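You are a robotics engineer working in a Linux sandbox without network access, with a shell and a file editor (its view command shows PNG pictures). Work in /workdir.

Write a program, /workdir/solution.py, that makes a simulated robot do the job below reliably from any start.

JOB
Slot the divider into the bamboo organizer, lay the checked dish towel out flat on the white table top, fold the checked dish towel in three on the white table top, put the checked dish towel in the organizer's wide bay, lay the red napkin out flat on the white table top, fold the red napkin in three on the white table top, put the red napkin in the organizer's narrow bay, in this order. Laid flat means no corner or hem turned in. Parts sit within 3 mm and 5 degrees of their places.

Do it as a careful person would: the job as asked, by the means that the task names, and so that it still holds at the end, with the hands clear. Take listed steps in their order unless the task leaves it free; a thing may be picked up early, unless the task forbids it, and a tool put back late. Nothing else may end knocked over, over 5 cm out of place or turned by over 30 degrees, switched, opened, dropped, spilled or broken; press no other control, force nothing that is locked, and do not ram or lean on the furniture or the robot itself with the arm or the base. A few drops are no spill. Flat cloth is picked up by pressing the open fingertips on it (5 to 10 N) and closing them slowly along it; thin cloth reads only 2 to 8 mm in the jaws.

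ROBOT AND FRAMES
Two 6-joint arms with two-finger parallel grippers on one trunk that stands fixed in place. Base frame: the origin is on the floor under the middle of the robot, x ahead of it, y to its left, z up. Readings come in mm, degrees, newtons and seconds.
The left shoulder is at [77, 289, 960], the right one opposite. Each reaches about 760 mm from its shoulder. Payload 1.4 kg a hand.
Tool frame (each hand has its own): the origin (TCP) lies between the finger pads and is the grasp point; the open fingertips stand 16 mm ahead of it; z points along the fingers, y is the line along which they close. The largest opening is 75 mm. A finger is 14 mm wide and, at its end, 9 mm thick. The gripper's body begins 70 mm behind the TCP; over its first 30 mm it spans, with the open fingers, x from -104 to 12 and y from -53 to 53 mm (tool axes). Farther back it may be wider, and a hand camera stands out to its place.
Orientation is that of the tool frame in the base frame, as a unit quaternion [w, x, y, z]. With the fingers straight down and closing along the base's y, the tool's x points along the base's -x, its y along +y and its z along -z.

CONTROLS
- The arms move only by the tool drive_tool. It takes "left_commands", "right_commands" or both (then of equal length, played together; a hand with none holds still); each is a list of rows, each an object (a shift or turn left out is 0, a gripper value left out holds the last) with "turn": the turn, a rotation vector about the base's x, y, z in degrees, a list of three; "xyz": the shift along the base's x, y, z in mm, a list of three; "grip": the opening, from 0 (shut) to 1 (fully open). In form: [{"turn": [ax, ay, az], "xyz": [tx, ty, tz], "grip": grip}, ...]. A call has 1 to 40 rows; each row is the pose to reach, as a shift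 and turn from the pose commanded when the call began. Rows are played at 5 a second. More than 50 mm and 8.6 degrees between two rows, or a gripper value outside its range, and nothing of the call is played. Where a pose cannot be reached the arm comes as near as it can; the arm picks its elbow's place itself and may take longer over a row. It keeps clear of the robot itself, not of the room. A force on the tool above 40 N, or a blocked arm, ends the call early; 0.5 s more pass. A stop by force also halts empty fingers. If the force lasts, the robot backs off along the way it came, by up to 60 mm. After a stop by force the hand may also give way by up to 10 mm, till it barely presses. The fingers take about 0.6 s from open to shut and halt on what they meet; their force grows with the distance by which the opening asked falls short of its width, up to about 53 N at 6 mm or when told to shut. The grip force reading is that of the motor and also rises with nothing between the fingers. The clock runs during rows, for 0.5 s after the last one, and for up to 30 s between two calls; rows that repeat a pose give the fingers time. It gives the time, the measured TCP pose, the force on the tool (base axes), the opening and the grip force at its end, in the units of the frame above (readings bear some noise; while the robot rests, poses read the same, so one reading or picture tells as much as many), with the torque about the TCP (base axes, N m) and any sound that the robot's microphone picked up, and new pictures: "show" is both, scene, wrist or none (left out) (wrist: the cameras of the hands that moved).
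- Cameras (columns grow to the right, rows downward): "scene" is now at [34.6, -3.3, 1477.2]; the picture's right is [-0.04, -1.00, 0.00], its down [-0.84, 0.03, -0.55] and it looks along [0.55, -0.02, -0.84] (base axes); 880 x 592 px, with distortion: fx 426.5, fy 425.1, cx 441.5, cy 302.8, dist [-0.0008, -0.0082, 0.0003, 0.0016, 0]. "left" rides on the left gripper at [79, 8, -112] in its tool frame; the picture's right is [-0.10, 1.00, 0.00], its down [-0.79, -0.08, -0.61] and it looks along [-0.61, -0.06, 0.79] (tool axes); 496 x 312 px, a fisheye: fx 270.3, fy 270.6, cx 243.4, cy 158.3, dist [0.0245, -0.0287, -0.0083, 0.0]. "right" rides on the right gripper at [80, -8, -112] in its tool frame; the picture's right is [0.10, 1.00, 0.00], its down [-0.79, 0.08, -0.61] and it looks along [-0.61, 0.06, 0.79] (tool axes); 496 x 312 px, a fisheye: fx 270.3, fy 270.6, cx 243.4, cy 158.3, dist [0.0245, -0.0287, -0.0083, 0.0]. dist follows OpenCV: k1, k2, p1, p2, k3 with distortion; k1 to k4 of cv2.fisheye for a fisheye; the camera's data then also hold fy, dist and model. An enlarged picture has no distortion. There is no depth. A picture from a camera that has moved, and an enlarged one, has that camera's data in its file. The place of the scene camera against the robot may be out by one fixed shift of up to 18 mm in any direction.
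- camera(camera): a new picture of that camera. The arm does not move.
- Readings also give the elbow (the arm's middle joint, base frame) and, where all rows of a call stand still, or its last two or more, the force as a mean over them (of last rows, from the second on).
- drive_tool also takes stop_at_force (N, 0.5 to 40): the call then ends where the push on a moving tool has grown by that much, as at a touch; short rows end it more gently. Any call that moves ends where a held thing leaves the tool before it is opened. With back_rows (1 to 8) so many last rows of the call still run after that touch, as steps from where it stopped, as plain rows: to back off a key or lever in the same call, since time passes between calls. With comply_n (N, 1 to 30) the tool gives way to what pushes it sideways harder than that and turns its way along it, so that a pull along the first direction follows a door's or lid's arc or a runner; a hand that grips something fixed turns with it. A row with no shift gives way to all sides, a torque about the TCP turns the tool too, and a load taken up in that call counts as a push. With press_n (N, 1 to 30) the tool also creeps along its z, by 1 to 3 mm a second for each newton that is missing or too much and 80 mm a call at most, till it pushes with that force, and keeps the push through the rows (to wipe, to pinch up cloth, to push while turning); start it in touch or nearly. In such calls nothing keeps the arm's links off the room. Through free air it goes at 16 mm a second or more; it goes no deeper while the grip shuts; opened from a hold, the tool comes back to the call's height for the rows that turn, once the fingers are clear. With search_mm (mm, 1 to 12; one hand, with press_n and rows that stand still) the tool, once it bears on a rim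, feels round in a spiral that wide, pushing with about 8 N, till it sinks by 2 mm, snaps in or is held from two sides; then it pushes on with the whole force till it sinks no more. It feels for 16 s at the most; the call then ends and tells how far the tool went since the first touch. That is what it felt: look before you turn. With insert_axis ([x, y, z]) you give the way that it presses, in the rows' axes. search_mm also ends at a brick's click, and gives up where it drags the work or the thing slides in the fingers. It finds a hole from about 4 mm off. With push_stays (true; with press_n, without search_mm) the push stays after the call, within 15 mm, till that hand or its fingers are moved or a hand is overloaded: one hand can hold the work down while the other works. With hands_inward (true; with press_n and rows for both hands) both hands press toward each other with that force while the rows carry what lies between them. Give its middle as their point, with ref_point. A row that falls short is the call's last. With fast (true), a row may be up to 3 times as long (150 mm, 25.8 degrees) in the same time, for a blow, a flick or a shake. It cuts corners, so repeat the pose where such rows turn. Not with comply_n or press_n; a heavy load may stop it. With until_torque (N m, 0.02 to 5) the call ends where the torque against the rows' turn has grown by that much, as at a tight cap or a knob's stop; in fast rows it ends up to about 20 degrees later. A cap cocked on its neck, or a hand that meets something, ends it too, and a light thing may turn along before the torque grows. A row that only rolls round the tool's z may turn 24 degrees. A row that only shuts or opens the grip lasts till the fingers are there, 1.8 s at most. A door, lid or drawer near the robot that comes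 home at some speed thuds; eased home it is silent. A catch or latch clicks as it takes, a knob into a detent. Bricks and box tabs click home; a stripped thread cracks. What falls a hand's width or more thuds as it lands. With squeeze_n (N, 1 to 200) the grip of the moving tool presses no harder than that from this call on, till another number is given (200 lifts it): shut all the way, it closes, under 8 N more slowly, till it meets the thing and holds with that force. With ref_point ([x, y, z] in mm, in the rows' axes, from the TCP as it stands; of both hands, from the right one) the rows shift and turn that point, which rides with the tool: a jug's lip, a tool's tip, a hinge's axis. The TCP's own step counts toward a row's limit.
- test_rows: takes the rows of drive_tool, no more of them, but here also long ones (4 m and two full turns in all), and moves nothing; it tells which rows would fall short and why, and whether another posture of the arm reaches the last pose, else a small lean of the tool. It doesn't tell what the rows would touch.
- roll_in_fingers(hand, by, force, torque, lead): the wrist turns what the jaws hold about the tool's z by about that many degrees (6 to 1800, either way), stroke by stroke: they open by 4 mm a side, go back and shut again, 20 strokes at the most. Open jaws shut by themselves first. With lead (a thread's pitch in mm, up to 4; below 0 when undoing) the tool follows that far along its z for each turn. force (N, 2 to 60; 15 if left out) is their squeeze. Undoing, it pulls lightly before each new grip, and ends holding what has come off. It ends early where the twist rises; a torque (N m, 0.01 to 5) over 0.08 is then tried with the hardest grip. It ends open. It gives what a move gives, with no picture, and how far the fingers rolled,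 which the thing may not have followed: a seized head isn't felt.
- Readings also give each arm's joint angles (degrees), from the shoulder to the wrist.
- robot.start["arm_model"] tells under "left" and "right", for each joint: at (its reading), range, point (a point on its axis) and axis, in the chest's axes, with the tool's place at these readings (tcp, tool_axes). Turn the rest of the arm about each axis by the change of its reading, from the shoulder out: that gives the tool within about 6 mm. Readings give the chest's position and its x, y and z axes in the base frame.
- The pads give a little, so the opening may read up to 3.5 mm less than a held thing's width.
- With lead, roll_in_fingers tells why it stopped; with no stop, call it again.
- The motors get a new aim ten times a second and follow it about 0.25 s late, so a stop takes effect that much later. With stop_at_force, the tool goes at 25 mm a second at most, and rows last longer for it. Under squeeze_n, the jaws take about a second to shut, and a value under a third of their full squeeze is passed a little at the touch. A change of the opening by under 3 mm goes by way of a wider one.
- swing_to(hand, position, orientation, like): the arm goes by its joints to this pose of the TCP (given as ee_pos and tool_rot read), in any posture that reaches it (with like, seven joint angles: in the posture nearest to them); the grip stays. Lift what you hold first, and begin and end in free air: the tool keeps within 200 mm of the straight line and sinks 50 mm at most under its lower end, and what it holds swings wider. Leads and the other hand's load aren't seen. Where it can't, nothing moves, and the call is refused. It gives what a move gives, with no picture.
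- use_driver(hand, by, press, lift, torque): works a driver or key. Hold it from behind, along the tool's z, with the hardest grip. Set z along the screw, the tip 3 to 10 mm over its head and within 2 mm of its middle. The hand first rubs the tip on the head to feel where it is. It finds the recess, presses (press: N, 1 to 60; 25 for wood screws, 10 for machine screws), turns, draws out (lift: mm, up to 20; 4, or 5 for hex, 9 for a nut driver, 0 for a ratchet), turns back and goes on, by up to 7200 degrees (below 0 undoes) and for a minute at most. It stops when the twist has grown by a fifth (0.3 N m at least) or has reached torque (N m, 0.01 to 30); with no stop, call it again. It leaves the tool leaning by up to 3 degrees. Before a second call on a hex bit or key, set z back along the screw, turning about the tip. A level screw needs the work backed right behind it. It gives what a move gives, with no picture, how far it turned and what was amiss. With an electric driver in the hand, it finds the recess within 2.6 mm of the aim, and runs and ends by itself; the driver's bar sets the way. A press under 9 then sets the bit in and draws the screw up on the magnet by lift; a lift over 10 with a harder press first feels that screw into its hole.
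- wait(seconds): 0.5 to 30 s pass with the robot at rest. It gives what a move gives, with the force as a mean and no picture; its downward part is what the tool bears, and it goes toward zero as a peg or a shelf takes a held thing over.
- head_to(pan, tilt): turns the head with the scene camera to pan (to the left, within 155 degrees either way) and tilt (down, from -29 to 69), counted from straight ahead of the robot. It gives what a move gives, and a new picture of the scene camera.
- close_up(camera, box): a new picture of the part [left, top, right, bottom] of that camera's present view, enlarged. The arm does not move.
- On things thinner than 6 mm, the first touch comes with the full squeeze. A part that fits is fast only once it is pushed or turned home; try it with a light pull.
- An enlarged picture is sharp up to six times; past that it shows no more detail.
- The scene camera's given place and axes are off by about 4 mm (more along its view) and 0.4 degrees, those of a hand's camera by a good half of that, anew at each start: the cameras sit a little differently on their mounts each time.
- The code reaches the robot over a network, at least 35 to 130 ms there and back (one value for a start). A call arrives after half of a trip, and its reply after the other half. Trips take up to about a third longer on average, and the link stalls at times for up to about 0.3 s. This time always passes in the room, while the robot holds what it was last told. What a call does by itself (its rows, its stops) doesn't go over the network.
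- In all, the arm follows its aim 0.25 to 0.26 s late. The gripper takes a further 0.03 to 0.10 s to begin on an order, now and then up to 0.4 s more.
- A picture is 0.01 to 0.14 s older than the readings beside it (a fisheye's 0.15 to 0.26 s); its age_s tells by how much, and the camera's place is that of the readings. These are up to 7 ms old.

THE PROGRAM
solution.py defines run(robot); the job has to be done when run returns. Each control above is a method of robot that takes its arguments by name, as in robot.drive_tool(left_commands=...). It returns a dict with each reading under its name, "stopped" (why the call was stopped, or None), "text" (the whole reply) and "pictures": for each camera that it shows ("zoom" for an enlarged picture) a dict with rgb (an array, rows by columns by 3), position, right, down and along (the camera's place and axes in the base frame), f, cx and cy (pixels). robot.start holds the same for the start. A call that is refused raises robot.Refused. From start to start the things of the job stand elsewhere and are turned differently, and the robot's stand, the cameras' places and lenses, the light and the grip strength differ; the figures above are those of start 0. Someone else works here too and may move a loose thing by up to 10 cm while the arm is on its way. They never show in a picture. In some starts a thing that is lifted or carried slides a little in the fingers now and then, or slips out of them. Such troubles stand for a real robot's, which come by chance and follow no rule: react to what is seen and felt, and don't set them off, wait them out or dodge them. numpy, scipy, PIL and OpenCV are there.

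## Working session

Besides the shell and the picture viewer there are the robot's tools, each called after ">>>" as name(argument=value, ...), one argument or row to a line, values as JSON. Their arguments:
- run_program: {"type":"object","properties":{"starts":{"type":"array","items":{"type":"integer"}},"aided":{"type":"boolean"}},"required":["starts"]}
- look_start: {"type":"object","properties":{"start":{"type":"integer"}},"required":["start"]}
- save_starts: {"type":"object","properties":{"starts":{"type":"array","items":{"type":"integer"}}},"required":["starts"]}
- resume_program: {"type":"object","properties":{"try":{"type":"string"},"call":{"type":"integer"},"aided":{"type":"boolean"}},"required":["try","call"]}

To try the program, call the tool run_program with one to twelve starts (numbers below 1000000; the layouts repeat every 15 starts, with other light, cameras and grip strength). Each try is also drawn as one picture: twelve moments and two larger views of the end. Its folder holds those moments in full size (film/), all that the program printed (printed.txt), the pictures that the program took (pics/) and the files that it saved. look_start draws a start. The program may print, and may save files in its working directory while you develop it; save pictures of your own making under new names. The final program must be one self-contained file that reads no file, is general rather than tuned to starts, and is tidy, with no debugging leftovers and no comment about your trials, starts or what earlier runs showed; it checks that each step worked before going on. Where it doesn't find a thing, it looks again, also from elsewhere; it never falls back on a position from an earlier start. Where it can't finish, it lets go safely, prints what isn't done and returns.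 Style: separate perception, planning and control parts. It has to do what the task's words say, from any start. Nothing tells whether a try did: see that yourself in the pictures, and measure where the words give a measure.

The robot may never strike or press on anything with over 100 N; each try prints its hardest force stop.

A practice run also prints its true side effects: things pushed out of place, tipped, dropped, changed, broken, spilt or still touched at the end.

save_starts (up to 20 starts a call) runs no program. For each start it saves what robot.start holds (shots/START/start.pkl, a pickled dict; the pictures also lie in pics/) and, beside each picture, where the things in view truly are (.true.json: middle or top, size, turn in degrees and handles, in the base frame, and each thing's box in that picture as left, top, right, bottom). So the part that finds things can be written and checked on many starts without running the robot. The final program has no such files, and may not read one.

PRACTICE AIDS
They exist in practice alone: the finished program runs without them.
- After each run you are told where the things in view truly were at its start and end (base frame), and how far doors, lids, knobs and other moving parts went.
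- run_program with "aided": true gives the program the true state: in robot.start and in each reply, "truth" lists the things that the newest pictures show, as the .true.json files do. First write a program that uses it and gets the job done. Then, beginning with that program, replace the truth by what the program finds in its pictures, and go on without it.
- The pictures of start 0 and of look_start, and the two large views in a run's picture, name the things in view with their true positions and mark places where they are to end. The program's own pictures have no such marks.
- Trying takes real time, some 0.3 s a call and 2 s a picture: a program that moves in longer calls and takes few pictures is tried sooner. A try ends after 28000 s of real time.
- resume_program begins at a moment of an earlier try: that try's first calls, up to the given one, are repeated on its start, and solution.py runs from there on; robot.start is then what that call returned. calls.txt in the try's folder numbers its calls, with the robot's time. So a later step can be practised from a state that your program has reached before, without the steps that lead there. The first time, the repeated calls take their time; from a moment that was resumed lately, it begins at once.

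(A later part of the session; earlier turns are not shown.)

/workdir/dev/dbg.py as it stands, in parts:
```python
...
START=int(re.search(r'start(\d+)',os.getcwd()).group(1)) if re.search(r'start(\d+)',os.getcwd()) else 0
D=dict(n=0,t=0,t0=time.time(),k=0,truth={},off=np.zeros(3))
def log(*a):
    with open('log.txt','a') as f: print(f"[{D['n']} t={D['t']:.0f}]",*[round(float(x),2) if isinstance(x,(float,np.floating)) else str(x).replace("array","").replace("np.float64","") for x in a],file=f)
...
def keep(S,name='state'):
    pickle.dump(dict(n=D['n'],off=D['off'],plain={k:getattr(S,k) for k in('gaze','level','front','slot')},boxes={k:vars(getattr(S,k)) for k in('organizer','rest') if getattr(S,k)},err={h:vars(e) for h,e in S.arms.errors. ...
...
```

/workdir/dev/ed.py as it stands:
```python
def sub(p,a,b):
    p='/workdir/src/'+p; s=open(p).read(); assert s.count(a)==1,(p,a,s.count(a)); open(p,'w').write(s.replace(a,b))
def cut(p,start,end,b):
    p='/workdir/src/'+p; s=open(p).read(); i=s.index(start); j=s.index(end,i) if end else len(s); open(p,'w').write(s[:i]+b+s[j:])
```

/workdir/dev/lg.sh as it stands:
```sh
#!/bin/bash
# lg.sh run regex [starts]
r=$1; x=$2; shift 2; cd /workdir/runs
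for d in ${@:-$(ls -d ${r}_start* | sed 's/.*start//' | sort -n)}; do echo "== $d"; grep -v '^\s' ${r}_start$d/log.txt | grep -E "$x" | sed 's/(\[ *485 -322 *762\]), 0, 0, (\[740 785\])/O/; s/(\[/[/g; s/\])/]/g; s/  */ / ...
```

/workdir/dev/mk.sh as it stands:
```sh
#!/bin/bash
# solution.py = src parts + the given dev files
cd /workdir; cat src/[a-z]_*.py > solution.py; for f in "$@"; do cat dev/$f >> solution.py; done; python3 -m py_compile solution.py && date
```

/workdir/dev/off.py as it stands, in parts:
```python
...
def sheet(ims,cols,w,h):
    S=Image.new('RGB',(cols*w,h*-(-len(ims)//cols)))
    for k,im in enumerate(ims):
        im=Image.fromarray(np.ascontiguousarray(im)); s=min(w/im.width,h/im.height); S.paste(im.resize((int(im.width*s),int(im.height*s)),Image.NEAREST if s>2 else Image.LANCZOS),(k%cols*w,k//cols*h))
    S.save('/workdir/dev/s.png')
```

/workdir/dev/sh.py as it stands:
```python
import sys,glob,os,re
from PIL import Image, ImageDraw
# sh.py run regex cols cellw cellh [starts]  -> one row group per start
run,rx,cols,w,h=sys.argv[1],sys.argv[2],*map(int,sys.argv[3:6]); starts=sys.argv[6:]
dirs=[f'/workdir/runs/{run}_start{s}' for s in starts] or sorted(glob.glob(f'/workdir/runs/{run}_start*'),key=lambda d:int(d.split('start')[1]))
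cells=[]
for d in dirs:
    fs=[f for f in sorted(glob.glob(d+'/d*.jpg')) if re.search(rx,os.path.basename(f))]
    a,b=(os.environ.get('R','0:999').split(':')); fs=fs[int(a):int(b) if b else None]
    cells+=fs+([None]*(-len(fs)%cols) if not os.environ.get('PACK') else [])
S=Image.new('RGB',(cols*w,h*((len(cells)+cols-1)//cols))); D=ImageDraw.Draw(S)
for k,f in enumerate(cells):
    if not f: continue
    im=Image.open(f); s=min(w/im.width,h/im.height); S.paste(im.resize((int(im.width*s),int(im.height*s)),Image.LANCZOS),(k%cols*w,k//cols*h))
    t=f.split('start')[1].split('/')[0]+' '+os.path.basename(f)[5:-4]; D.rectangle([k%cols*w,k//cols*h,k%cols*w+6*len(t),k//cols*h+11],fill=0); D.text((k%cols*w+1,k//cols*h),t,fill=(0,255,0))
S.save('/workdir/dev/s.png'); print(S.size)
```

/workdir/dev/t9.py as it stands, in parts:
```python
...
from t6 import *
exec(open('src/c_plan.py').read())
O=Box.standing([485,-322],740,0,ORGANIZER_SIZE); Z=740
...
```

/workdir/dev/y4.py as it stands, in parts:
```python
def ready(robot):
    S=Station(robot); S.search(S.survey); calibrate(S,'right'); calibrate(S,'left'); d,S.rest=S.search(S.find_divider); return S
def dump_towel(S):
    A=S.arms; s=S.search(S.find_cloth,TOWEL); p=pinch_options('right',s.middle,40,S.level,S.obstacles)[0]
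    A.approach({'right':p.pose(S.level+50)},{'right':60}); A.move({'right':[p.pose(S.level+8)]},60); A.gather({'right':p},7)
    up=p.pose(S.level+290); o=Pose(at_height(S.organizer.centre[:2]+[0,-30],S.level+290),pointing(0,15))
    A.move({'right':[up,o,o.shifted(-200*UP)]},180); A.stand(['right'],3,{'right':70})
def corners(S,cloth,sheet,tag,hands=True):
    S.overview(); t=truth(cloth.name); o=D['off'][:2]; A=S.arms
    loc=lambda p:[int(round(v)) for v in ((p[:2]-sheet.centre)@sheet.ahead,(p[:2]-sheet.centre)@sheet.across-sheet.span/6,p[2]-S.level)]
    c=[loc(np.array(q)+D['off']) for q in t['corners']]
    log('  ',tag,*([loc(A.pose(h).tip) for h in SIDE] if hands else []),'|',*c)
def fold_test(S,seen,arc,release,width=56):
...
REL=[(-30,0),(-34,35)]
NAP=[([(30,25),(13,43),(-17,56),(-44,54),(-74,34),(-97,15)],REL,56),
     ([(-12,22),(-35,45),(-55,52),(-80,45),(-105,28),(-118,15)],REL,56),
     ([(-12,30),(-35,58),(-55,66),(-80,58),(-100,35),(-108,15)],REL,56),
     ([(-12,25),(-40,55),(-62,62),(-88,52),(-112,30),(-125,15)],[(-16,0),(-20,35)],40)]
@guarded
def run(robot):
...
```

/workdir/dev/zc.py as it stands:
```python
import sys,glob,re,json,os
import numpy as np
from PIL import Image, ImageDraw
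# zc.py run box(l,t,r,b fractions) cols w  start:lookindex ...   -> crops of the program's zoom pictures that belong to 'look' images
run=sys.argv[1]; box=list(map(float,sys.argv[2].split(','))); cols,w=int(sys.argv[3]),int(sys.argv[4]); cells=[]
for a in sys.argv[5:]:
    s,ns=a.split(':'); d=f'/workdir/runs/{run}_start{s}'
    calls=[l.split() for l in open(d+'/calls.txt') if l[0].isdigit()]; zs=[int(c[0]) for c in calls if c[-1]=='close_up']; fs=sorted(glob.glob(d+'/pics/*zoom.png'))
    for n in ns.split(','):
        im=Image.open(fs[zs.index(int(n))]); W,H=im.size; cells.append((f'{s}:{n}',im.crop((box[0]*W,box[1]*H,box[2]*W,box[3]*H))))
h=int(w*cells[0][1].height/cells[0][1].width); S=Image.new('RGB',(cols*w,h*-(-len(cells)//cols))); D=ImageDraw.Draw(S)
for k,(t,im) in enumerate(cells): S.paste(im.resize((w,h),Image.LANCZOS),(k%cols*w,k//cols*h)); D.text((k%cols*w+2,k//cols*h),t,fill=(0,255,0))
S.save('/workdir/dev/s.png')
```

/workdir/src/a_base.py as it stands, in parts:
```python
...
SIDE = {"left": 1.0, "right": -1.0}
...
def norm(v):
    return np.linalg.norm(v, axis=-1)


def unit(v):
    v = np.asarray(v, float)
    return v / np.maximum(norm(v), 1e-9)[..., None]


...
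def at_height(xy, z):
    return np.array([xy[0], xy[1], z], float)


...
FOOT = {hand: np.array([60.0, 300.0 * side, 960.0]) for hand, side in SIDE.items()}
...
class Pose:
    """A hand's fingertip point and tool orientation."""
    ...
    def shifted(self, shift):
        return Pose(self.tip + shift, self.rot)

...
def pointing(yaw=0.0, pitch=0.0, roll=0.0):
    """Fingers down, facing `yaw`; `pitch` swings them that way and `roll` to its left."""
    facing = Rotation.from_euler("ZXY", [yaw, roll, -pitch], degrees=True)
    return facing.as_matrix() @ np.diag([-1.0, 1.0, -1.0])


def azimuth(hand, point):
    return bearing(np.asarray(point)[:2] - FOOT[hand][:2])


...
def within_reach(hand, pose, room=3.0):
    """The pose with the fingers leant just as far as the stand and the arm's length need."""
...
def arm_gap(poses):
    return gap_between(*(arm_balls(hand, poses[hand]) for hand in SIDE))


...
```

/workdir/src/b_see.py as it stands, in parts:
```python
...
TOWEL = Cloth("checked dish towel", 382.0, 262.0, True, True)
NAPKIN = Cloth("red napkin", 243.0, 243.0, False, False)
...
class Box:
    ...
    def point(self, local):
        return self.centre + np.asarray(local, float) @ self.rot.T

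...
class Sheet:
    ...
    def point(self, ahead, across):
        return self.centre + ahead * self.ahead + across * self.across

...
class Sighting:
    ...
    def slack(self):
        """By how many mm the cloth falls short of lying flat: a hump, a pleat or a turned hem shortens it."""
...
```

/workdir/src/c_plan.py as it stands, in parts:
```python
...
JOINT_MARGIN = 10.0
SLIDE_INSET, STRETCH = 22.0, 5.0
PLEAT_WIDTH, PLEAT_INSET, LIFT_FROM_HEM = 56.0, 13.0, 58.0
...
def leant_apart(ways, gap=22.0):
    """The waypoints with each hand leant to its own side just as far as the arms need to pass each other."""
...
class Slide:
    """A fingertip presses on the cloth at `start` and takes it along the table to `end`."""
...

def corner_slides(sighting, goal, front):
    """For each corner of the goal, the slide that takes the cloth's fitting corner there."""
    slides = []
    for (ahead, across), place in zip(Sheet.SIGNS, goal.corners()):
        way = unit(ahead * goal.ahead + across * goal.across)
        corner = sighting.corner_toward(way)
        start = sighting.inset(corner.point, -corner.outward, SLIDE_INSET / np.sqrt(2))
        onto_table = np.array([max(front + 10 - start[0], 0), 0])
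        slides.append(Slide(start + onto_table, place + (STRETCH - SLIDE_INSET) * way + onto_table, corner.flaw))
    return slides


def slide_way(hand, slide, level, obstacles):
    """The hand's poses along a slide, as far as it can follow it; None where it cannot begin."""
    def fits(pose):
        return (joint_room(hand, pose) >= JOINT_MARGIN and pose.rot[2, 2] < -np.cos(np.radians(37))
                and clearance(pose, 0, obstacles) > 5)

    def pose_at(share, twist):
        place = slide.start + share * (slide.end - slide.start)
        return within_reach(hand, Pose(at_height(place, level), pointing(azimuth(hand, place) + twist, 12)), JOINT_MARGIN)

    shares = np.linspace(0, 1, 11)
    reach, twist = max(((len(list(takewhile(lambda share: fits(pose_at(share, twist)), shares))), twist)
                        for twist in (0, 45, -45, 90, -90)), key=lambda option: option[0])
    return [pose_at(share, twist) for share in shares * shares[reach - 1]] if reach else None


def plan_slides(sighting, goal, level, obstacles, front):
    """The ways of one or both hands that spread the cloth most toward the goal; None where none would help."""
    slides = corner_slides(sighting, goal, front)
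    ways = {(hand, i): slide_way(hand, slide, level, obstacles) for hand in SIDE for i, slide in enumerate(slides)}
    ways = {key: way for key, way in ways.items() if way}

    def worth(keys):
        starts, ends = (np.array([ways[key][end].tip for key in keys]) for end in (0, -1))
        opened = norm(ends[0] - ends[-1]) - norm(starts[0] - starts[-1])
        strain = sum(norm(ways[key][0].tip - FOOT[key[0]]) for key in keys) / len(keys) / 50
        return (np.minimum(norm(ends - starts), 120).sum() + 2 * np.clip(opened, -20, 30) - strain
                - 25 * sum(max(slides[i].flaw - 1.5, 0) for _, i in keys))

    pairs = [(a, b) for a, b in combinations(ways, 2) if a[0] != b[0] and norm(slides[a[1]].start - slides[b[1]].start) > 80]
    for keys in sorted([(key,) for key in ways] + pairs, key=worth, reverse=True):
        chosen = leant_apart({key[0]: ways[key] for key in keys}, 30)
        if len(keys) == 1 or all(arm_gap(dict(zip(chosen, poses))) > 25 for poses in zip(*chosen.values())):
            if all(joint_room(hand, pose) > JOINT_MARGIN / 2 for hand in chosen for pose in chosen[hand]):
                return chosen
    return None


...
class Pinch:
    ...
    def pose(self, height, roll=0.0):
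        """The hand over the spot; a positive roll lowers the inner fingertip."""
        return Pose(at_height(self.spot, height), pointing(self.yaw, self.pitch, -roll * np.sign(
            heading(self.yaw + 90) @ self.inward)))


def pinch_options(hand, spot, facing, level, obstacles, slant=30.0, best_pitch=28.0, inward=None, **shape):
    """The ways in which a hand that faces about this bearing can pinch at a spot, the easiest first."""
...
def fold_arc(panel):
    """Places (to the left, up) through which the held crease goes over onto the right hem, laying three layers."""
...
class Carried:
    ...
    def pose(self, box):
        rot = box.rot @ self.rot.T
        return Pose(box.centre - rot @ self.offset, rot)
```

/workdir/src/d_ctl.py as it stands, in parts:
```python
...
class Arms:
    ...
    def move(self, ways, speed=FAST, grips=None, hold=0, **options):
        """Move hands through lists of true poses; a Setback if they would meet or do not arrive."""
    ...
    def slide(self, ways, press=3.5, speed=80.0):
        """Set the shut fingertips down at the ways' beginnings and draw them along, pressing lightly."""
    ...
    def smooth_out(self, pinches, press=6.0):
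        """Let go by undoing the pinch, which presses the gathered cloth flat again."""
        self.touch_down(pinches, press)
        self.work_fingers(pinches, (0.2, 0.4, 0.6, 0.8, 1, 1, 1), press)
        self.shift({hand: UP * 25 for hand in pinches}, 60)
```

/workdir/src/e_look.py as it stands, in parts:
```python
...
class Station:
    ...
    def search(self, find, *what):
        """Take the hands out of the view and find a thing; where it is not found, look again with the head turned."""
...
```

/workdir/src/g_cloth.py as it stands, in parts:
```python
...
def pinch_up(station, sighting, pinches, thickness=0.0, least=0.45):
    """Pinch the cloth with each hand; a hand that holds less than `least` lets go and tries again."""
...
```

```bash
cd /workdir; W=150 dev/lg.sh 036 'look|SETB|air|pinched' 1 28 31 | sed 's/ | true.*//; s/ fold [0-9.]*//' | head -64;  python3 dev/sh.py 036 'lookr' 14 130 125 31 37 46 56; cp dev/s.png dev/s2.png; python3 dev/sh.py 036 'lookc' 7 250 170 1 28
```

```text
== 1
[47 t=62] look che cover 0.29 c [476. 37.7] [129.2 194.9] yaw 18.47 slack inf
[55 t=78] look che cover 0.78 c [476.6 26.3] [219.6 322.6] yaw -4.06 slack inf
[63 t=94] look che cover 0.98 c [453. 63.4] [262.4 371.7] yaw -0.13 slack 18.08
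[72 t=111] look che cover 0.98 c [453.6 64.3] [263. 372.2] yaw 0.33 slack 18.86
[80 t=125] look che cover 0.99 c [453. 63.5] [264.5 372.7] yaw 0.58 slack 16.6
[80 t=125] air (0, 1) [21, 15, -3, 3] -2.24 {'left': ([570.5, 202.1], 1, (32.0)), 'right': ([336.7, 186.5], 1, (32.0))}
[88 t=144] pinched {'left': 2.2, 'right': 2.5}
[97 t=162] look che cover 0.79 c [467.7 84.4] [263.9 297.5] yaw 4.22 slack inf
[105 t=178] look che cover 0.89 c [460.6 60.9] [257.3 344.3] yaw -0.72 slack inf
[113 t=193] look che cover 0.92 c [453.6 57.6] [262.1 348.9] yaw 0.32 slack inf
[121 t=207] look che cover 0.92 c [450.5 53.5] [261.6 351.5] yaw 1.08 slack 43.61
[129 t=221] look che cover 0.93 c [448.7 51.8] [261.9 351.6] yaw 1.51 slack 41.91
[129 t=221] air (0, -1) [39, 41, -4, 5] 8.2 {'left': ([332. , -60.4], 2, (32.0)), 'right': ([568. , -71.2], 2, (26.0))}
[137 t=240] pinched {'left': 2.6, 'right': 2.7}
[145 t=261] look che cover 0.79 c [453.1 15.3] [263.6 300.1] yaw 1.56 slack 100.19
[153 t=278] look che cover 0.79 c [440.8 104.8] [263.7 300. ] yaw -5.89 slack 98.83
[161 t=295] look che cover 0.81 c [447.1 22.8] [264.3 306.7] yaw 3.29 slack 81.2
[170 t=313] look che cover 0.81 c [454.2 99.8] [264.3 307.6] yaw -1.55 slack 80.06
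[175 t=326] SETBACK the checked dish towel does not lie flat
== 28
[46 t=60] look che cover 0.29 c [474.8 41.6] [130.4 201.6] yaw 20.69 slack inf
[55 t=77] look che cover 0.8 c [475.5 26.5] [222.3 324.6] yaw -4.4 slack inf
[64 t=94] look che cover 0.99 c [450.2 64.2] [264.8 372.5] yaw -0.3 slack 17.33
[73 t=110] look che cover 0.99 c [448.4 66.2] [265.1 372.1] yaw -0.15 slack 18.56
[82 t=125] look che cover 0.99 c [448.1 66.6] [265.5 371.5] yaw -0.16 slack 18.41
[82 t=125] air (0, 1) [25, 18, 0, 3] -5.41 {'left': ([567.1, 206.1], 0, (38.0)), 'right': ([331.7, 189.1], 0, (38.0))}
[90 t=144] pinched {'left': 2.2, 'right': 2.1}
[99 t=162] look che cover 0.79 c [457.8 98.2] [265.7 295. ] yaw -1.52 slack 107.48
[107 t=177] look che cover 0.79 c [447.4 106.2] [264.2 298. ] yaw -2.54 slack inf
[118 t=196] look che cover 0.97 c [446.9 52.5] [265.8 364.9] yaw 2.45 slack inf
[127 t=212] look che cover 0.96 c [453.4 58.5] [263.9 362.3] yaw -0.17 slack inf
[135 t=226] look che cover 0.97 c [451.5 56.4] [264.4 364.5] yaw 0.07 slack inf
[135 t=226] air (0, -1) [11, 17, -9, -5] 7.29 {'left': ([334.2, -62.3], 0, (32.0)), 'right': ([570.2, -70.7], 0, (26.0))}
[143 t=253] pinched {'left': 2.2, 'right': 2.9}
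[154 t=270] look che cover 0.78 c [452.3 13.1] [266.9 291.3] yaw 1.44 slack inf
[163 t=287] look che cover 0.82 c [447.3 43. ] [252.9 320. ] yaw -3.77 slack inf
[171 t=302] look che cover 0.96 c [446.6 67.3] [264.8 361.9] yaw 3.59 slack 23.3
[181 t=319] look che cover 0.97 c [446.5 65.8] [264.2 363.8] yaw 2.95 slack inf
[187 t=332] SETBACK the checked dish towel does not lie flat
== 31
[46 t=61] look che cover 0.3 c [477. 39.] [129.5 196.1] yaw 18.42 slack inf
[56 t=89] look red cover 0.28 c [481. 349.2] [111.1 128.9] yaw 26.7 slack inf
[64 t=107] look red cover 0.78 c [517.6 114.9] [190.2 240.9] yaw -21.23 slack inf
[72 t=123] look red cover 0.76 c [460.9 111.5] [190.8 232.2] yaw -9.42 slack 52.24
[81 t=141] look red cover 0.78 c [453.2 93.6] [194. 234.5] yaw 4.23 slack 49.0
[81 t=141] air (1, 0) [4, 5, 47, 49] 12.06 {'left': ([481.7, 199.4], -86, (26.0)), 'right': ([507.1, -8.7], -266, (26.0))}
[89 t=166] pinched {'left': 2.0, 'right': 2.0}
[97 t=183] look red cover 0.36 c [523.7 101.5] [ 90.1 241. ] yaw 5.91 slack 162.79
[105 t=200] look red cover 0.36 c [361.7 82.2] [ 85.9 249. ] yaw -2.22 slack 163.11
[113 t=218] look red cover 0.36 c [526.3 97. ] [ 87.1 244.3] yaw -0.89 slack 162.69
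[113 t=218] air (-1, 0) [4, 1, 166, 163] 163.58 {'left': ([545.4, 203.8], -91, (26.0)), 'right': ([541. , -13.3], 89, (26.0))}
[121 t=243] pinched {'left': 2.0, 'right': 2.4}
[129 t=261] look red cover 0.35 c [413.8 102.6] [ 85.7 224.1] yaw -2.46 slack inf
[137 t=278] look red cover 0.38 c [523.6 89.6] [ 91.5 221.9] yaw -1.02 slack inf
[145 t=294] look red cover 0.41 c [377.6 91.1] [ 97.9 231.8] yaw 7.46 slack 146.62
[153 t=311] look red cover 0.41 c [517.6 86.1] [ 99.2 220.3] yaw 2.77 slack 150.54
[161 t=328] look red cover 0.41 c [378.4 99.6] [ 98.6 242.2] yaw 5.1 slack 148.41
[161 t=328] air (1, 0) [0, 1, 141, 150] 132.84 {'left': ([363. , 206.1], -85, (26.0)), 'right': ([382.3, -6.1], -265, (26.0))}
[169 t=348] pinched {'left': 1.5, 'right': 1.7}
[177 t=372] look red cover 0.47 c [496.4 114.6] [127.9 201.4] yaw 10.09 slack 133.52
[185 t=388] look red cover 0.42 c [380.2 91.9] [101. 236.9] yaw 0.76 slack 141.96
[191 t=402] SETBACK the red napkin does not lie flat
(1820, 500)
(1750, 680)
```

View /workdir/dev/s.png

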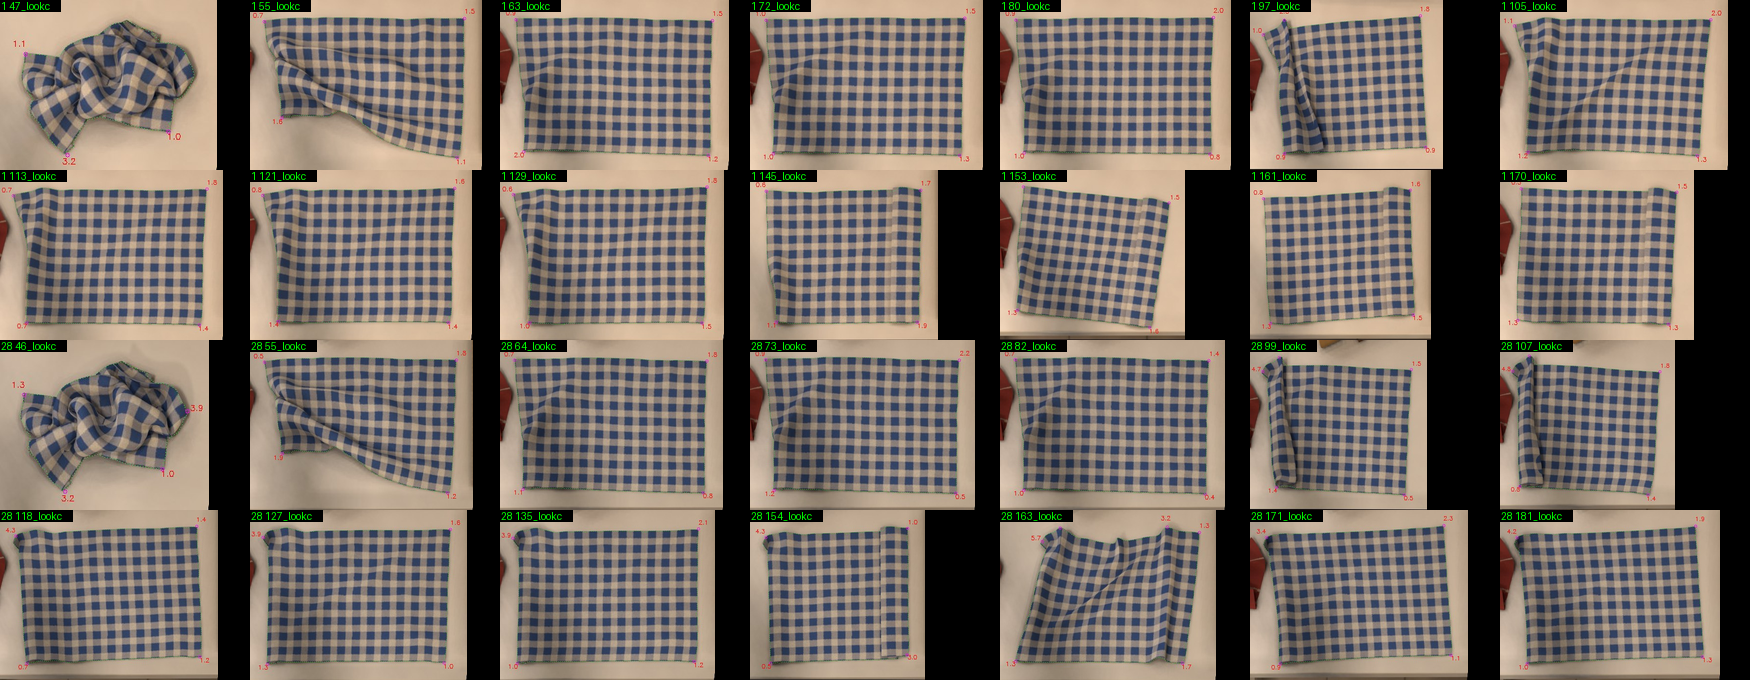

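View /workdir/dev/s2.png

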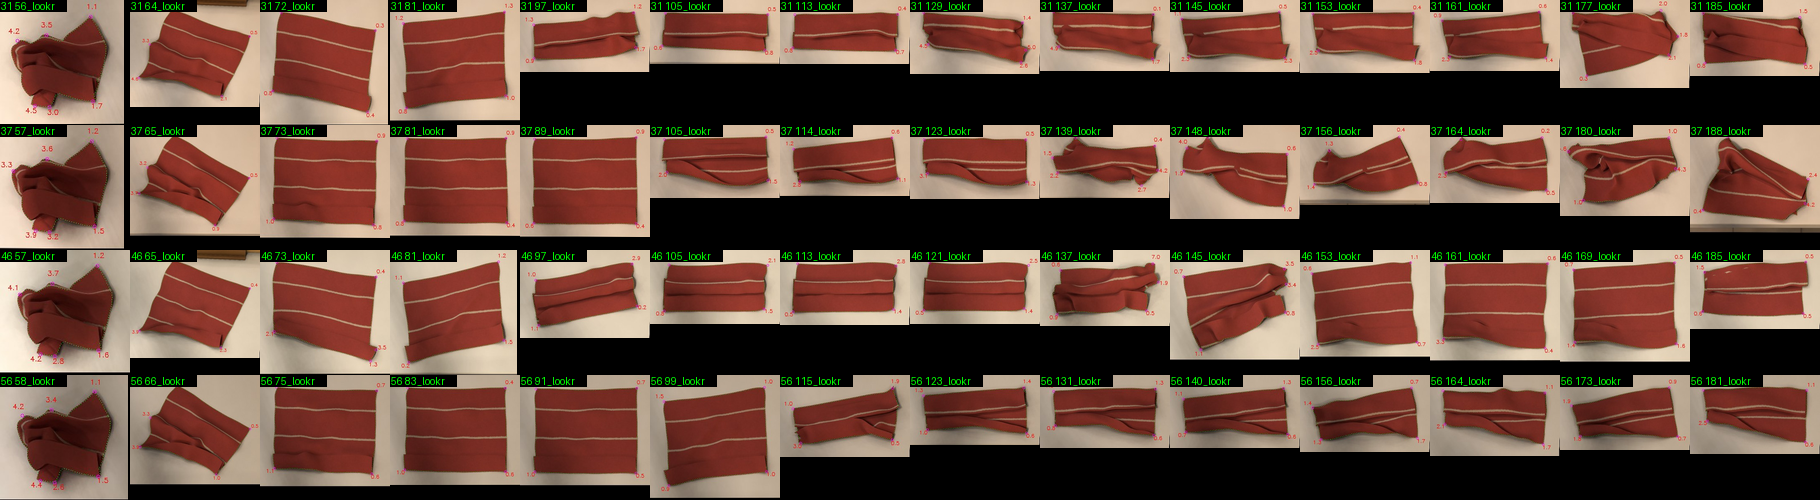

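```bash
cd /workdir; W=200 dev/lg.sh 036 'look r|slide' 37 | sed 's/ fold [0-9.]*//' | head -10;  W=200 dev/lg.sh 036 'look r|slide' 56 | sed 's/ fold [0-9.]*//' | head -12; W=200 dev/lg.sh 036 'look|slide' 28 | sed 's/ fold [0-9.]*//' | sed -n '12,16p;22,27p'; python3 dev/zc.py 036 0,0,1,1 3 600 37:57,65,81 31:81 46:73 28:127
```

```text
== 37
[57 t=92] look red cover 0.28 c [482. 348.1] [111.8 129.2] yaw 26.43 slack inf | true [[414, 399, 741], [418, 287, 741], [564, 294, 746], [516, 414, 753]] 804.0
[57 t=92] slide {'left': ([440.5, 305. ], [331.1, -15.3])}
[65 t=110] look red cover 0.65 c [428.4 43.3] [161.3 237.7] yaw -28.83 slack inf | true [[305, -15, 742], [438, -106, 741], [554, 99, 741], [388, 199, 757]] 772.0
[65 t=110] slide {'left': ([534.5, 95.8], [550. , 203.7]), 'right': ([431.9, -83.3], [550. , -15.3])}
[73 t=128] look red cover 0.8 c [469.3 98.4] [195.9 241.3] yaw -2.16 slack 48.81 | true [[362, -19, 742], [565, -29, 741], [571, 210, 741], [375, 219, 743]] 752.0
[73 t=128] slide {'left': ([393.2, 205.4], [331.1, 203.7]), 'right': ([381.9, -2.7], [331.1, -15.3])}
[81 t=144] look red cover 0.81 c [419.4 92.8] [199.1 241.6] yaw 0.14 slack 45.06 | true [[321, 215, 741], [317, -31, 741], [521, -29, 741], [520, 207, 741]] 746.0
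[81 t=144] slide {'left': ([504.4, 195.8], [550. , 203.7]), 'right': ([504.1, -8.7], [550. , -15.3])}
[89 t=160] look red cover 0.82 c [464.4 93.3] [199.2 242.7] yaw 0.49 slack 44.17 | true [[364, 214, 741], [362, -30, 741], [569, -29, 741], [564, 210, 741]] 746.0
== 56
[58 t=90] look red cover 0.28 c [478.5 346.1] [111.3 128.5] yaw 27.04 slack inf | true [[414, 399, 741], [418, 287, 741], [564, 294, 746], [516, 414, 753]] 804.0
[58 t=90] slide {'left': ([437.1, 303.7], [331.5, -15.6])}
[66 t=108] look red cover 0.66 c [433.9 44.9] [163.6 236.8] yaw -28.87 slack inf | true [[313, -10, 741], [444, -105, 741], [564, 98, 741], [390, 204, 750]] 771.0
[66 t=108] slide {'left': ([542.6, 94.7], [550.5, 203.4]), 'right': ([436.6, -81.5], [550.5, -15.6])}
[75 t=125] look red cover 0.78 c [469.1 96. ] [193.4 238.8] yaw -2.38 slack 49.56 | true [[364, -17, 741], [566, -30, 741], [573, 208, 741], [377, 215, 742]] 755.0
[75 t=125] slide {'left': ([393.4, 201.8], [331.5, 203.4]), 'right': ([383.1, -1.5], [331.5, -15.6])}
[83 t=141] look red cover 0.81 c [420.5 91.5] [198.9 239.9] yaw -0.19 slack 46.04 | true [[325, 215, 741], [320, -30, 741], [524, -30, 741], [524, 206, 741]] 747.0
[83 t=141] slide {'left': ([505.2, 193.9], [550.5, 203.4]), 'right': ([506.1, -10.3], [550.5, -15.6])}
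[91 t=156] look red cover 0.81 c [463.9 95.9] [199. 241.3] yaw -0.02 slack 45.25 | true [[367, 218, 741], [363, -25, 741], [569, -27, 741], [567, 213, 741]] 746.0
[91 t=156] slide {'left': ([382.3, 203.4], [331.5, 203.4]), 'right': ([549.8, -7.8], [550.5, -15.6])}
[99 t=172] look red cover 0.77 c [455.9 91.1] [192.2 234.8] yaw 5.52 slack 50.8 | true [[339, 203, 741], [370, -29, 745], [572, -23, 741], [540, 212, 741]] 748.0
[99 t=162] slide {'left': ([350.4, 219.2], [330.2, 238.2]), 'right': ([333.3, -27.7], [ 330.2, -119.8])}
[107 t=177] look che cover 0.79 c [447.4 106.2] [264.2 298. ] yaw -2.54 slack inf | true [[305, -28, 741], [569, -51, 741], [579, 255, 751], [323, 253, 741]] 763.0
[107 t=177] slide {'left': ([323.2, -14.8], [ 330.2, -119.8]), 'right': ([553.6, -31.8], [ 568.1, -119.8])}
[118 t=196] look che cover 0.97 c [446.9 52.5] [265.8 364.9] yaw 2.45 slack inf | true [[308, 226, 741], [321, -133, 741], [586, -125, 741], [562, 239, 753]] 756.0
[118 t=196] slide {'left': ([324.7, 211. ], [330.2, 238.2]), 'right': ([ 569. , -107.8], [ 568.1, -119.8])}
[163 t=287] look che cover 0.82 c [447.3 43. ] [252.9 320. ] yaw -3.77 slack inf | true [[325, 241, 741], [319, -100, 741], [581, -131, 741], [570, 175, 750]] 769.0
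[163 t=287] slide {'left': ([571.9, 149. ], [568.1, 238.2]), 'right': ([335.1, -86.1], [ 330.2, -119.8])}
[171 t=302] look che cover 0.96 c [446.6 67.3] [264.8 361.9] yaw 3.59 slack 23.3 | true [[304, 240, 741], [322, -121, 741], [588, -104, 745], [557, 259, 755]] 759.0
[171 t=302] slide {'left': ([320.6, 223.5], [330.2, 238.2]), 'right': ([ 336.6, -105.1], [ 330.2, -119.8])}
[181 t=319] look che cover 0.97 c [446.5 65.8] [264.2 363.8] yaw 2.95 slack inf | true [[307, 242, 741], [320, -123, 741], [587, -107, 744], [559, 255, 755]] 759.0
[181 t=319] slide {'left': ([323. , 226.2], [330.2, 238.2]), 'right': ([570.1, -90.8], [ 568.1, -119.8])}
```

View /workdir/dev/s.png

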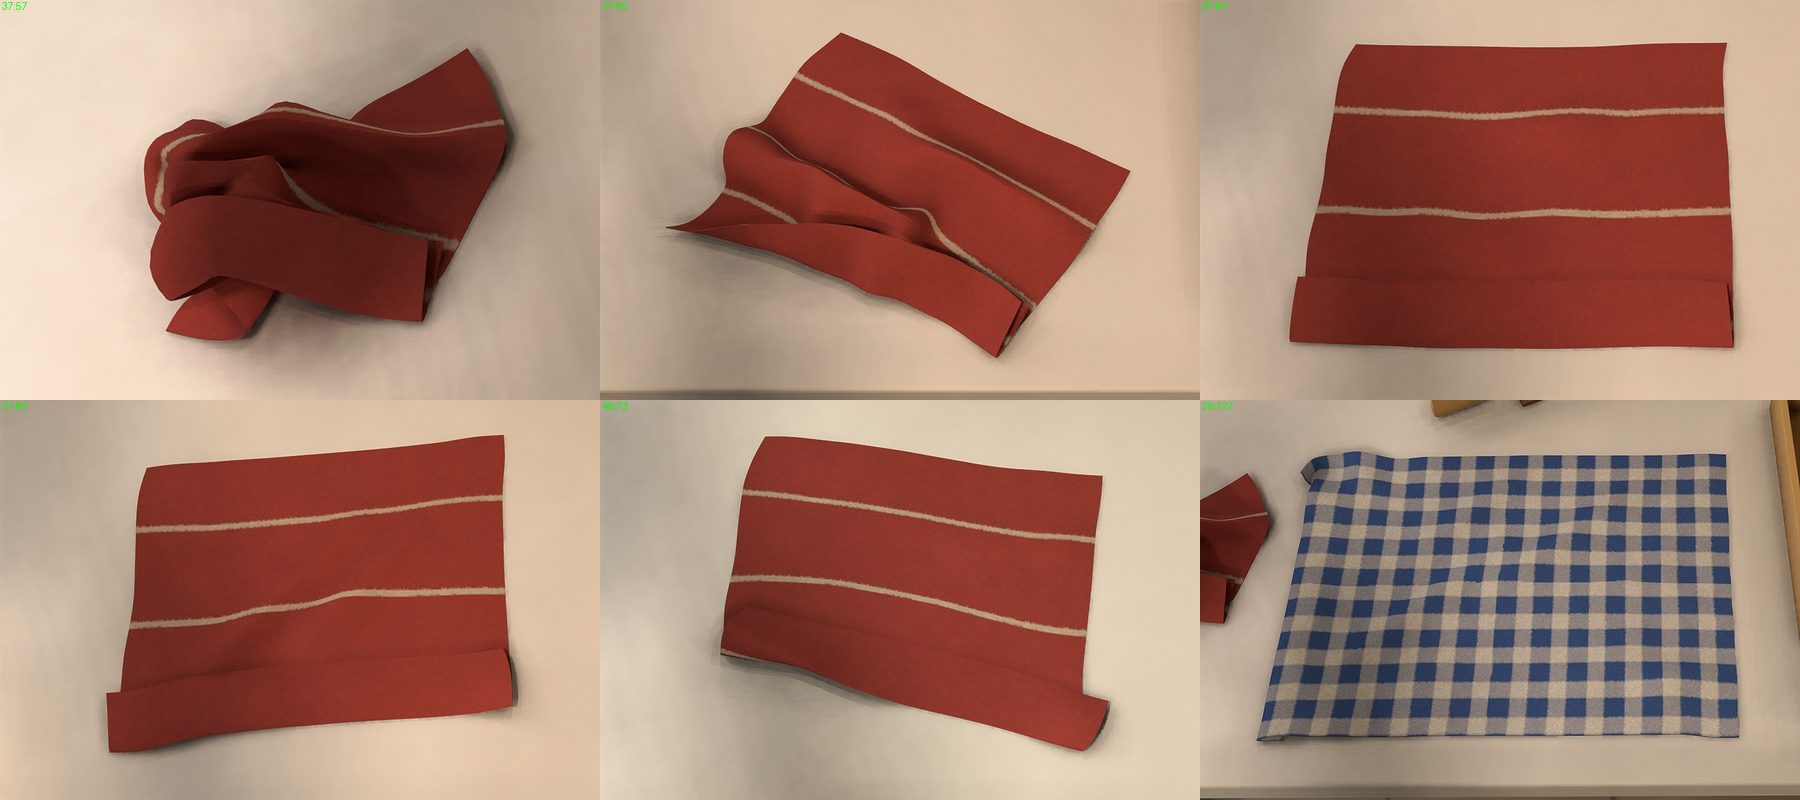

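```bash
cd /workdir/runs; grep -l '   span' */log.txt | tr '\n' ' '; ls 01[89]_start*/d*.jpg 02[0-9]_start*/d*.jpg 2>/dev/null | sed 's/_start.*_\([a-zA-Z0-9]*\).jpg/ \1/' | sort | uniq -c | awk '{printf "%s:%s:%s ",$2,$3,$1}'; grep -n "def unpinch" -A12 ../dev/x*.py | cut -c1-220 | tail -14
```

```text
012_start1/log.txt 012_start11/log.txt 012_start12/log.txt 012_start13/log.txt 012_start14/log.txt 012_start2/log.txt 013_start1/log.txt 013_start12/log.txt 013_start13/log.txt 013_start14/log.txt 013_start3/log.txt 013_start7/log.txt 015_start1/log.txt 015_start11/log.txt 015_start12/log.txt 015_start13/log.txt 015_start3/log.txt 015_start4/log.txt 015_start5/log.txt 015_start7/log.txt 015_start8/log.txt 017_start1/log.txt 017_start11/log.txt 017_start12/log.txt 017_start13/log.txt 017_start14/log.txt 017_start2/log.txt 017_start3/log.txt 017_start7/log.txt 018_start0/log.txt 018_start1/log.txt 018_start10/log.txt 018_start11/log.txt 018_start3/log.txt 018_start4/log.txt 018_start5/log.txt 018_start6/log.txt 018_start7/log.txt 018_start8/log.txt 019_start0/log.txt 019_start1/log.txt 019_start10/log.txt 019_start11/log.txt 019_start3/log.txt 019_start4/log.txt 019_start5/log.txt 019_start6/log.txt 019_start7/log.txt 019_start8/log.txt 019_start9/log.txt 018:Ccross25l:1 018:Ccross25r:1 018:Ccross6l:1 018:Ccross6r:1 018:Ccrossout25l:1 018:Ccrossout25r:1 018:Ccrossout6l:2 018:Ccrossout6r:2 018:Csmall25l:1 018:Csmall25r:1 018:Csmall6l:1 018:Csmall6r:1 018:Csoft25l:1 018:Csoft25r:1 018:Csoft6l:1 018:Csoft6r:1 018:Ctail025l:2 018:Ctail025r:2 018:Ctail06l:2 018:Ctail06r:2 018:Ctail25l:1 018:Ctail25r:1 018:Ctail3025l:2 018:Ctail3025r:2 018:Ctail306l:2 018:Ctail306r:2 018:Ctail6l:1 018:Ctail6r:1 018:hang:10 018:landl:10 018:landr:10 018:look:48 019:hang:19 019:look:29 021:look:1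 021:top:1 022:look:1 023:done:1 023:land:1 023:look:2 023:over:1 023:stackr:1 023:top:1 024:done:1 024:land:2 024:look:3 024:over:1 024:stackr:1 024:top:2 025:hand:3 025:heap:1 025:look:1 026:hang:8 026:look:20 027:look:23 028:div:6 028:end:12 028:hand:6 028:over:6 028:side:6 029:div:15 ../dev/x6.py:31:def unpinch(S,W,press=6,inward=None,an=None):
../dev/x6.py-32-    A=S.arms; A.touch_down(W,press); ks=np.array([0.2,0.4,0.6,0.8,1,1,1]); rows={}
../dev/x6.py-33-    for h in W:
../dev/x6.py-34-        p=A.reading(h); ax=unit(p.rot[:,1]*[1,1,0]); ax*=np.sign(ax[:2]@inward[h]) if inward else 0
../dev/x6.py-35-        rows[h]=[p.shifted(-ax*(an[h] if an else 0)*W[h]/2*k+ax*0.3*i) for i,k in enumerate(ks)]
../dev/x6.py-36-    A.play(rows,{h:W[h]*ks for h in W},press_n=press,insert_axis=[0,0,-1])
../dev/x6.py-37-    A.shift({h:UP*30 for h in W},60)
../dev/x6.py-38-KINDS=dict(scoop=dict(skew=0,ins=15,w=44,an=1,roll=-1),tail=dict(skew=0,ins=29,w=38,an=1),tail30=dict(skew=0,ins=24,w=30,an=1),tail0=dict(skew=0,ins=30,w=40,an=0),cross=dict(skew=90,ins=27,w=36,an=0),cros
../dev/x6.py-39-  soft=dict(skew=0,ins=15,w=44,an=1,roll=-1,floor=1.0),small=dict(skew=0,ins=9,w=30,an=1,roll=-1))
../dev/x6.py-40-def options(S,h,c,k,least=0):
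../dev/x6.py-41-    k=KINDS[k]; spot=c.point-c.outward*k['ins']; o=[]
../dev/x6.py-42-    for sk in ((-15,0,15) if k['skew']==0 else (75,90,105)): o+=pinch_options(h,spot,heading(bearing(-c.outward)+sk),S.level,[S.organizer],least,0,width=k['w'])
../dev/x6.py-43-    return sorted(o,key=lambda p:p.cost)
```

```bash
cd /workdir; python3 dev/sh.py 019 'look|hang' 12 150 120 0 1 10 11 3 4 5 6 >/dev/null; PACK=1 python3 dev/sh.py 019 'look|hang' 10 180 140 0 1 10 11 3 4 5 6 7 8 9; grep -h "take" runs/019_start*/log.txt | cut -c1-60 | awk '{printf "%s ",$4}'
```

```text
(1800, 700)
seq pleat 1146, seq seq pleat2 cross pleat3 seq in cross pleat seq pleat2 seq seq pleat cross pleat2 seq pleat3 seq pleat 
```

View /workdir/dev/s.png

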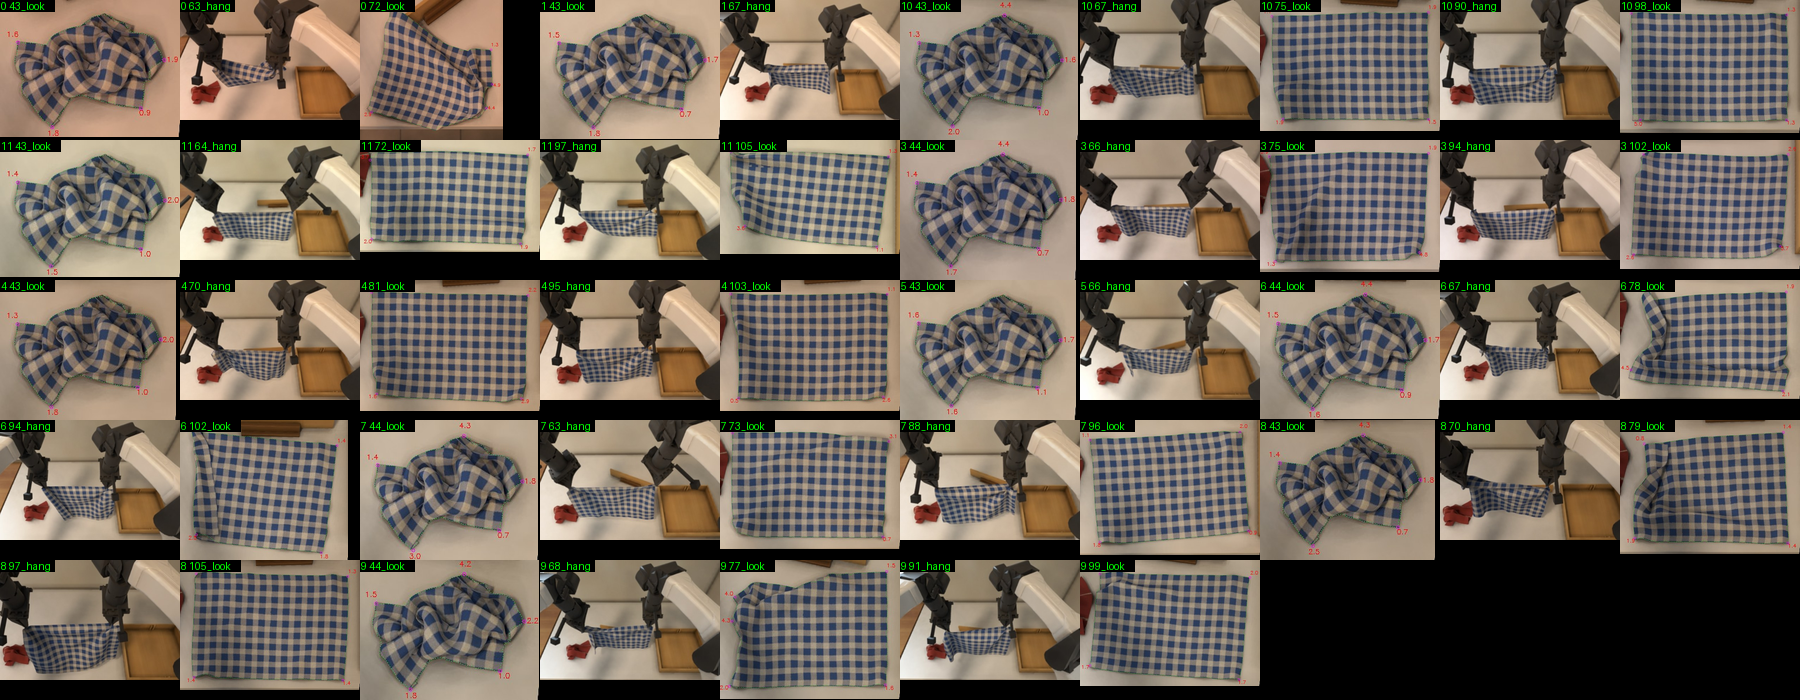

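```bash
cd /workdir; grep -h match runs/036*/log.txt | sed 's/.*match //; s/left/L/; s/right/R/; s/\. / /g; s/  */ /g' | tr '\n' ';' | cut -c1-900; echo; python3 - <<'E'
exec(open('dev/ed.py').read())
sub('c_plan.py',"SLIDE_INSET, STRETCH = 22.0, 5.0","SLIDE_INSET, STRETCH = 15.5, 3.5")
sub('c_plan.py',"def corner_slides(sighting, goal, front):","def corner_slides(sighting, goal, front, inset):")
sub('c_plan.py',"SLIDE_INSET / np.sqrt(2))","inset)")
sub('c_plan.py',"(STRETCH - SLIDE_INSET) * way","np.sqrt(2) * (STRETCH - inset) * way")
sub('c_plan.py',"def plan_slides(sighting, goal, level, obstacles, front):","def plan_slides(sighting, goal, level, obstacles, front, inset=SLIDE_INSET):")
sub('c_plan.py',"corner_slides(sighting, goal, front)\n","corner_slides(sighting, goal, front, inset)\n")
sub('c_plan.py',"""        return within_reach(hand, Pose(at_height(place, level), pointing(azimuth(hand, place) + twist, 12)), JOINT_MARGIN)
""","""        return on_heel(within_reach(hand, Pose(at_height(place, level), pointing(azimuth(hand, place) + twist, 12)), JOINT_MARGIN))
""")
sub('c_plan.py',"def slide_way(",'''def on_heel(pose):
    """The leant hand set so that the fingertips' lowest edge, not their middle, is at the pose's point."""
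    return pose.shifted(at_height(5 * unit(pose.rot[:2, 2]), 0))


def slide_way(''')
sub('c_plan.py',"""        return (np.minimum(norm(ends - starts), 120).sum() + 2 * np.clip(opened, -20, 30) - strain
                - 25 * sum(max(slides[i].flaw - 1.5, 0) for _, i in keys))
""","""        along_hem = (keys[0][1] - keys[-1][1]) % 2
        return (0.6 * np.minimum(norm(ends - starts), 120).sum() + (1.5 + along_hem) * np.clip(opened, -20, 40) - strain
                - 20 * sum(max(slides[i].flaw - 1.2, 0) for _, i in keys))
""")
E
cat > dev/y5.py <<'E'
exec(open('/workdir/dev/y4.py').read().split('@guarded')[0])
def both(S,slides):
    best=None
    for order in permutations(SIDE,len(slides)):
        w={h:slide_way(h,s,S.level,S.obstacles) for h,s in zip(order,slides)}
        if not all(w.values()): continue
        w=leant_apart(w,30); gap=min(arm_gap(dict(zip(w,p))) for p in zip(*w.values())) if len(w)>1 else 99
        c=min(gap,45)-sum(norm(v[0].tip-FOOT[h]) for h,v in w.items())/50-sum(norm(w[h][-1].tip[:2]-s.end) for h,s in zip(order,slides))
        if best is None or c>best[0]: best=c,w
    return best[1]
def inward(S,s,two):
    h=s.sheet; pts=[h.point(-h.depth/2+45,h.span/2)]+([h.point(h.depth/2-45,h.span/2)] if two else [])
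    pts=[s.inset(p,-h.across,0)-38*h.across for p in pts]; S.arms.slide(both(S,[Slide(p,p-60*h.across) for p in pts]))
def edge(S,s,d=62,back=45):
    h=s.sheet; pts=[h.point(-h.depth/2+d,k*(h.span/2-35)) for k in (1,-1)]
    w=both(S,[Slide(p,np.array([S.front+12,p[1]])) for p in pts]); w={k:v+[v[-1]]*1+[v[-1].shifted([back,0,0])] for k,v in w.items()}; S.arms.slide(w)
def band(S,s):
    h=s.sheet; A=S.arms; spot=s.inset(h.point(-h.depth/2,0),h.ahead,13); p=min((p for k in SIDE for p in pinch_options(k,spot,h.yaw,S.level,S.obstacles,15,inward=h.across)),key=lambda p:p.cost)
    pinch_up(S,s,{p.hand:p}); goal=(S.home(s.cloth).point(-s.cloth.width/2+13,0)-spot)@h.ahead
    A.move({p.hand:[p.pose(S.level+u).shifted(at_height(a*h.ahead,0)) for a,u in ((10,85),(goal-10,40),(goal-15,8))]},80); A.smooth_out({p.hand:p})
def air1(S,s):
    h=s.sheet; A=S.arms; spot=s.inset(h.point(-h.depth/2,h.span/2-75),h.ahead,13); p=pinch_options('left',spot,h.yaw,S.level,S.obstacles,15,inward=-h.across)[0]
    pinch_up(S,s,{p.hand:p})
    A.move({p.hand:[p.pose(S.level+u).shifted(at_height(a*h.ahead+b*h.across,0)) for a,b,u in ((55,-45,115),(55,-45,116),(10,10,50),(0,10,8))]},80); A.smooth_out({p.hand:replace(p,scoop=True)})
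def flat2(S,cloth,remedy,inset,n=8,stall=1):
    best,idle=0,0
    for attempt in range(n):
        s,home=S.search(S.find_cloth,cloth),S.home(cloth)
        if s.slack()<6 and norm(s.sheet.corners()-home.corners()).max()<25: return s
        idle=0 if s.cover>best+0.015 else idle+1; best=max(best,s.cover)
        if attempt==n-1: return
        if remedy and (idle>=stall or s.cover>0.96) and attempt>1 and s.slack()>10:
            log('remedy'); r=remedy(S,s); remedy=None; best=0
            if r is None: continue
            inset=r
        w=plan_slides(s,home,S.level,S.obstacles,S.front,inset); log('slide',{h:(v[0].tip[:2]-D['off'][:2],v[-1].tip[:2]-D['off'][:2]) for h,v in w.items()}); S.arms.slide(w)
@guarded
def run(robot):
    S=ready(robot); k=(1,7,26,28,31,37,46,56).index(START); v=k%4
    seen=flat2(S,TOWEL,[lambda S,s:inward(S,s,0),lambda S,s:inward(S,s,1),lambda S,s:edge(S,s,100,60),air1][v],(15.5,10)[k//4],7); keep(S,'flatc')
    if seen: fold_test(S,seen,[tuple(np.round(a)) for a in fold_arc(seen.sheet.span/3)[1:]],REL)
    dump_towel(S)
    seen=flat2(S,NAPKIN,[None,edge,band,lambda S,s:8][v],(9,15.5,15.5,15.5)[v]); keep(S,'flatr')
    if seen: fold_test(S,seen,*NAP[(k+k//4*2)%4]); keep(S,'foldr')
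E
dev/mk.sh dbg.py y5.py
```

```text
L [1 2.] 0.97;R [14 8.] 0.91;L [-1 0.] 0.97;R [9 6.] 0.95;L [-7 4.] 0.96;R [2 3.] 0.96;L [-2 3.] 0.97;R [0 3.] 0.98;L [-2 4.] 0.93;R [22 12.] 0.88;L [-1 1.] 0.97;R [9 9.] 0.95;L [6 3.] 0.99;R [-5 15.] 0.98;L [1 2.] 0.95;R [-6 18.] 0.95;L [6 0.] 0.98;R [-2 16.] 0.97;L [2 1.] 0.99;R [-7 12.] 0.98;L [-2 -3.] 0.96;R [-11 13.] 0.97;L [ 0 -6.] 0.93;R [-8 14.] 0.97;L [5 2.] 0.98;R [-4 12.] 0.98;L [6 3.] 0.98;R [-2 10.] 0.93;L [5 0.] 0.98;R [-1 12.] 0.98;L [-1 5.] 0.99;R [-3 11.] 0.99;L [-4 2.] 0.95;R [ 0 11.] 0.93;L [-6 1.] 0.96;R [20 6.] 0.89;L [-2 0.] 0.96;R [6 3.] 0.94;

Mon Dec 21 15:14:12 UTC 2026
```

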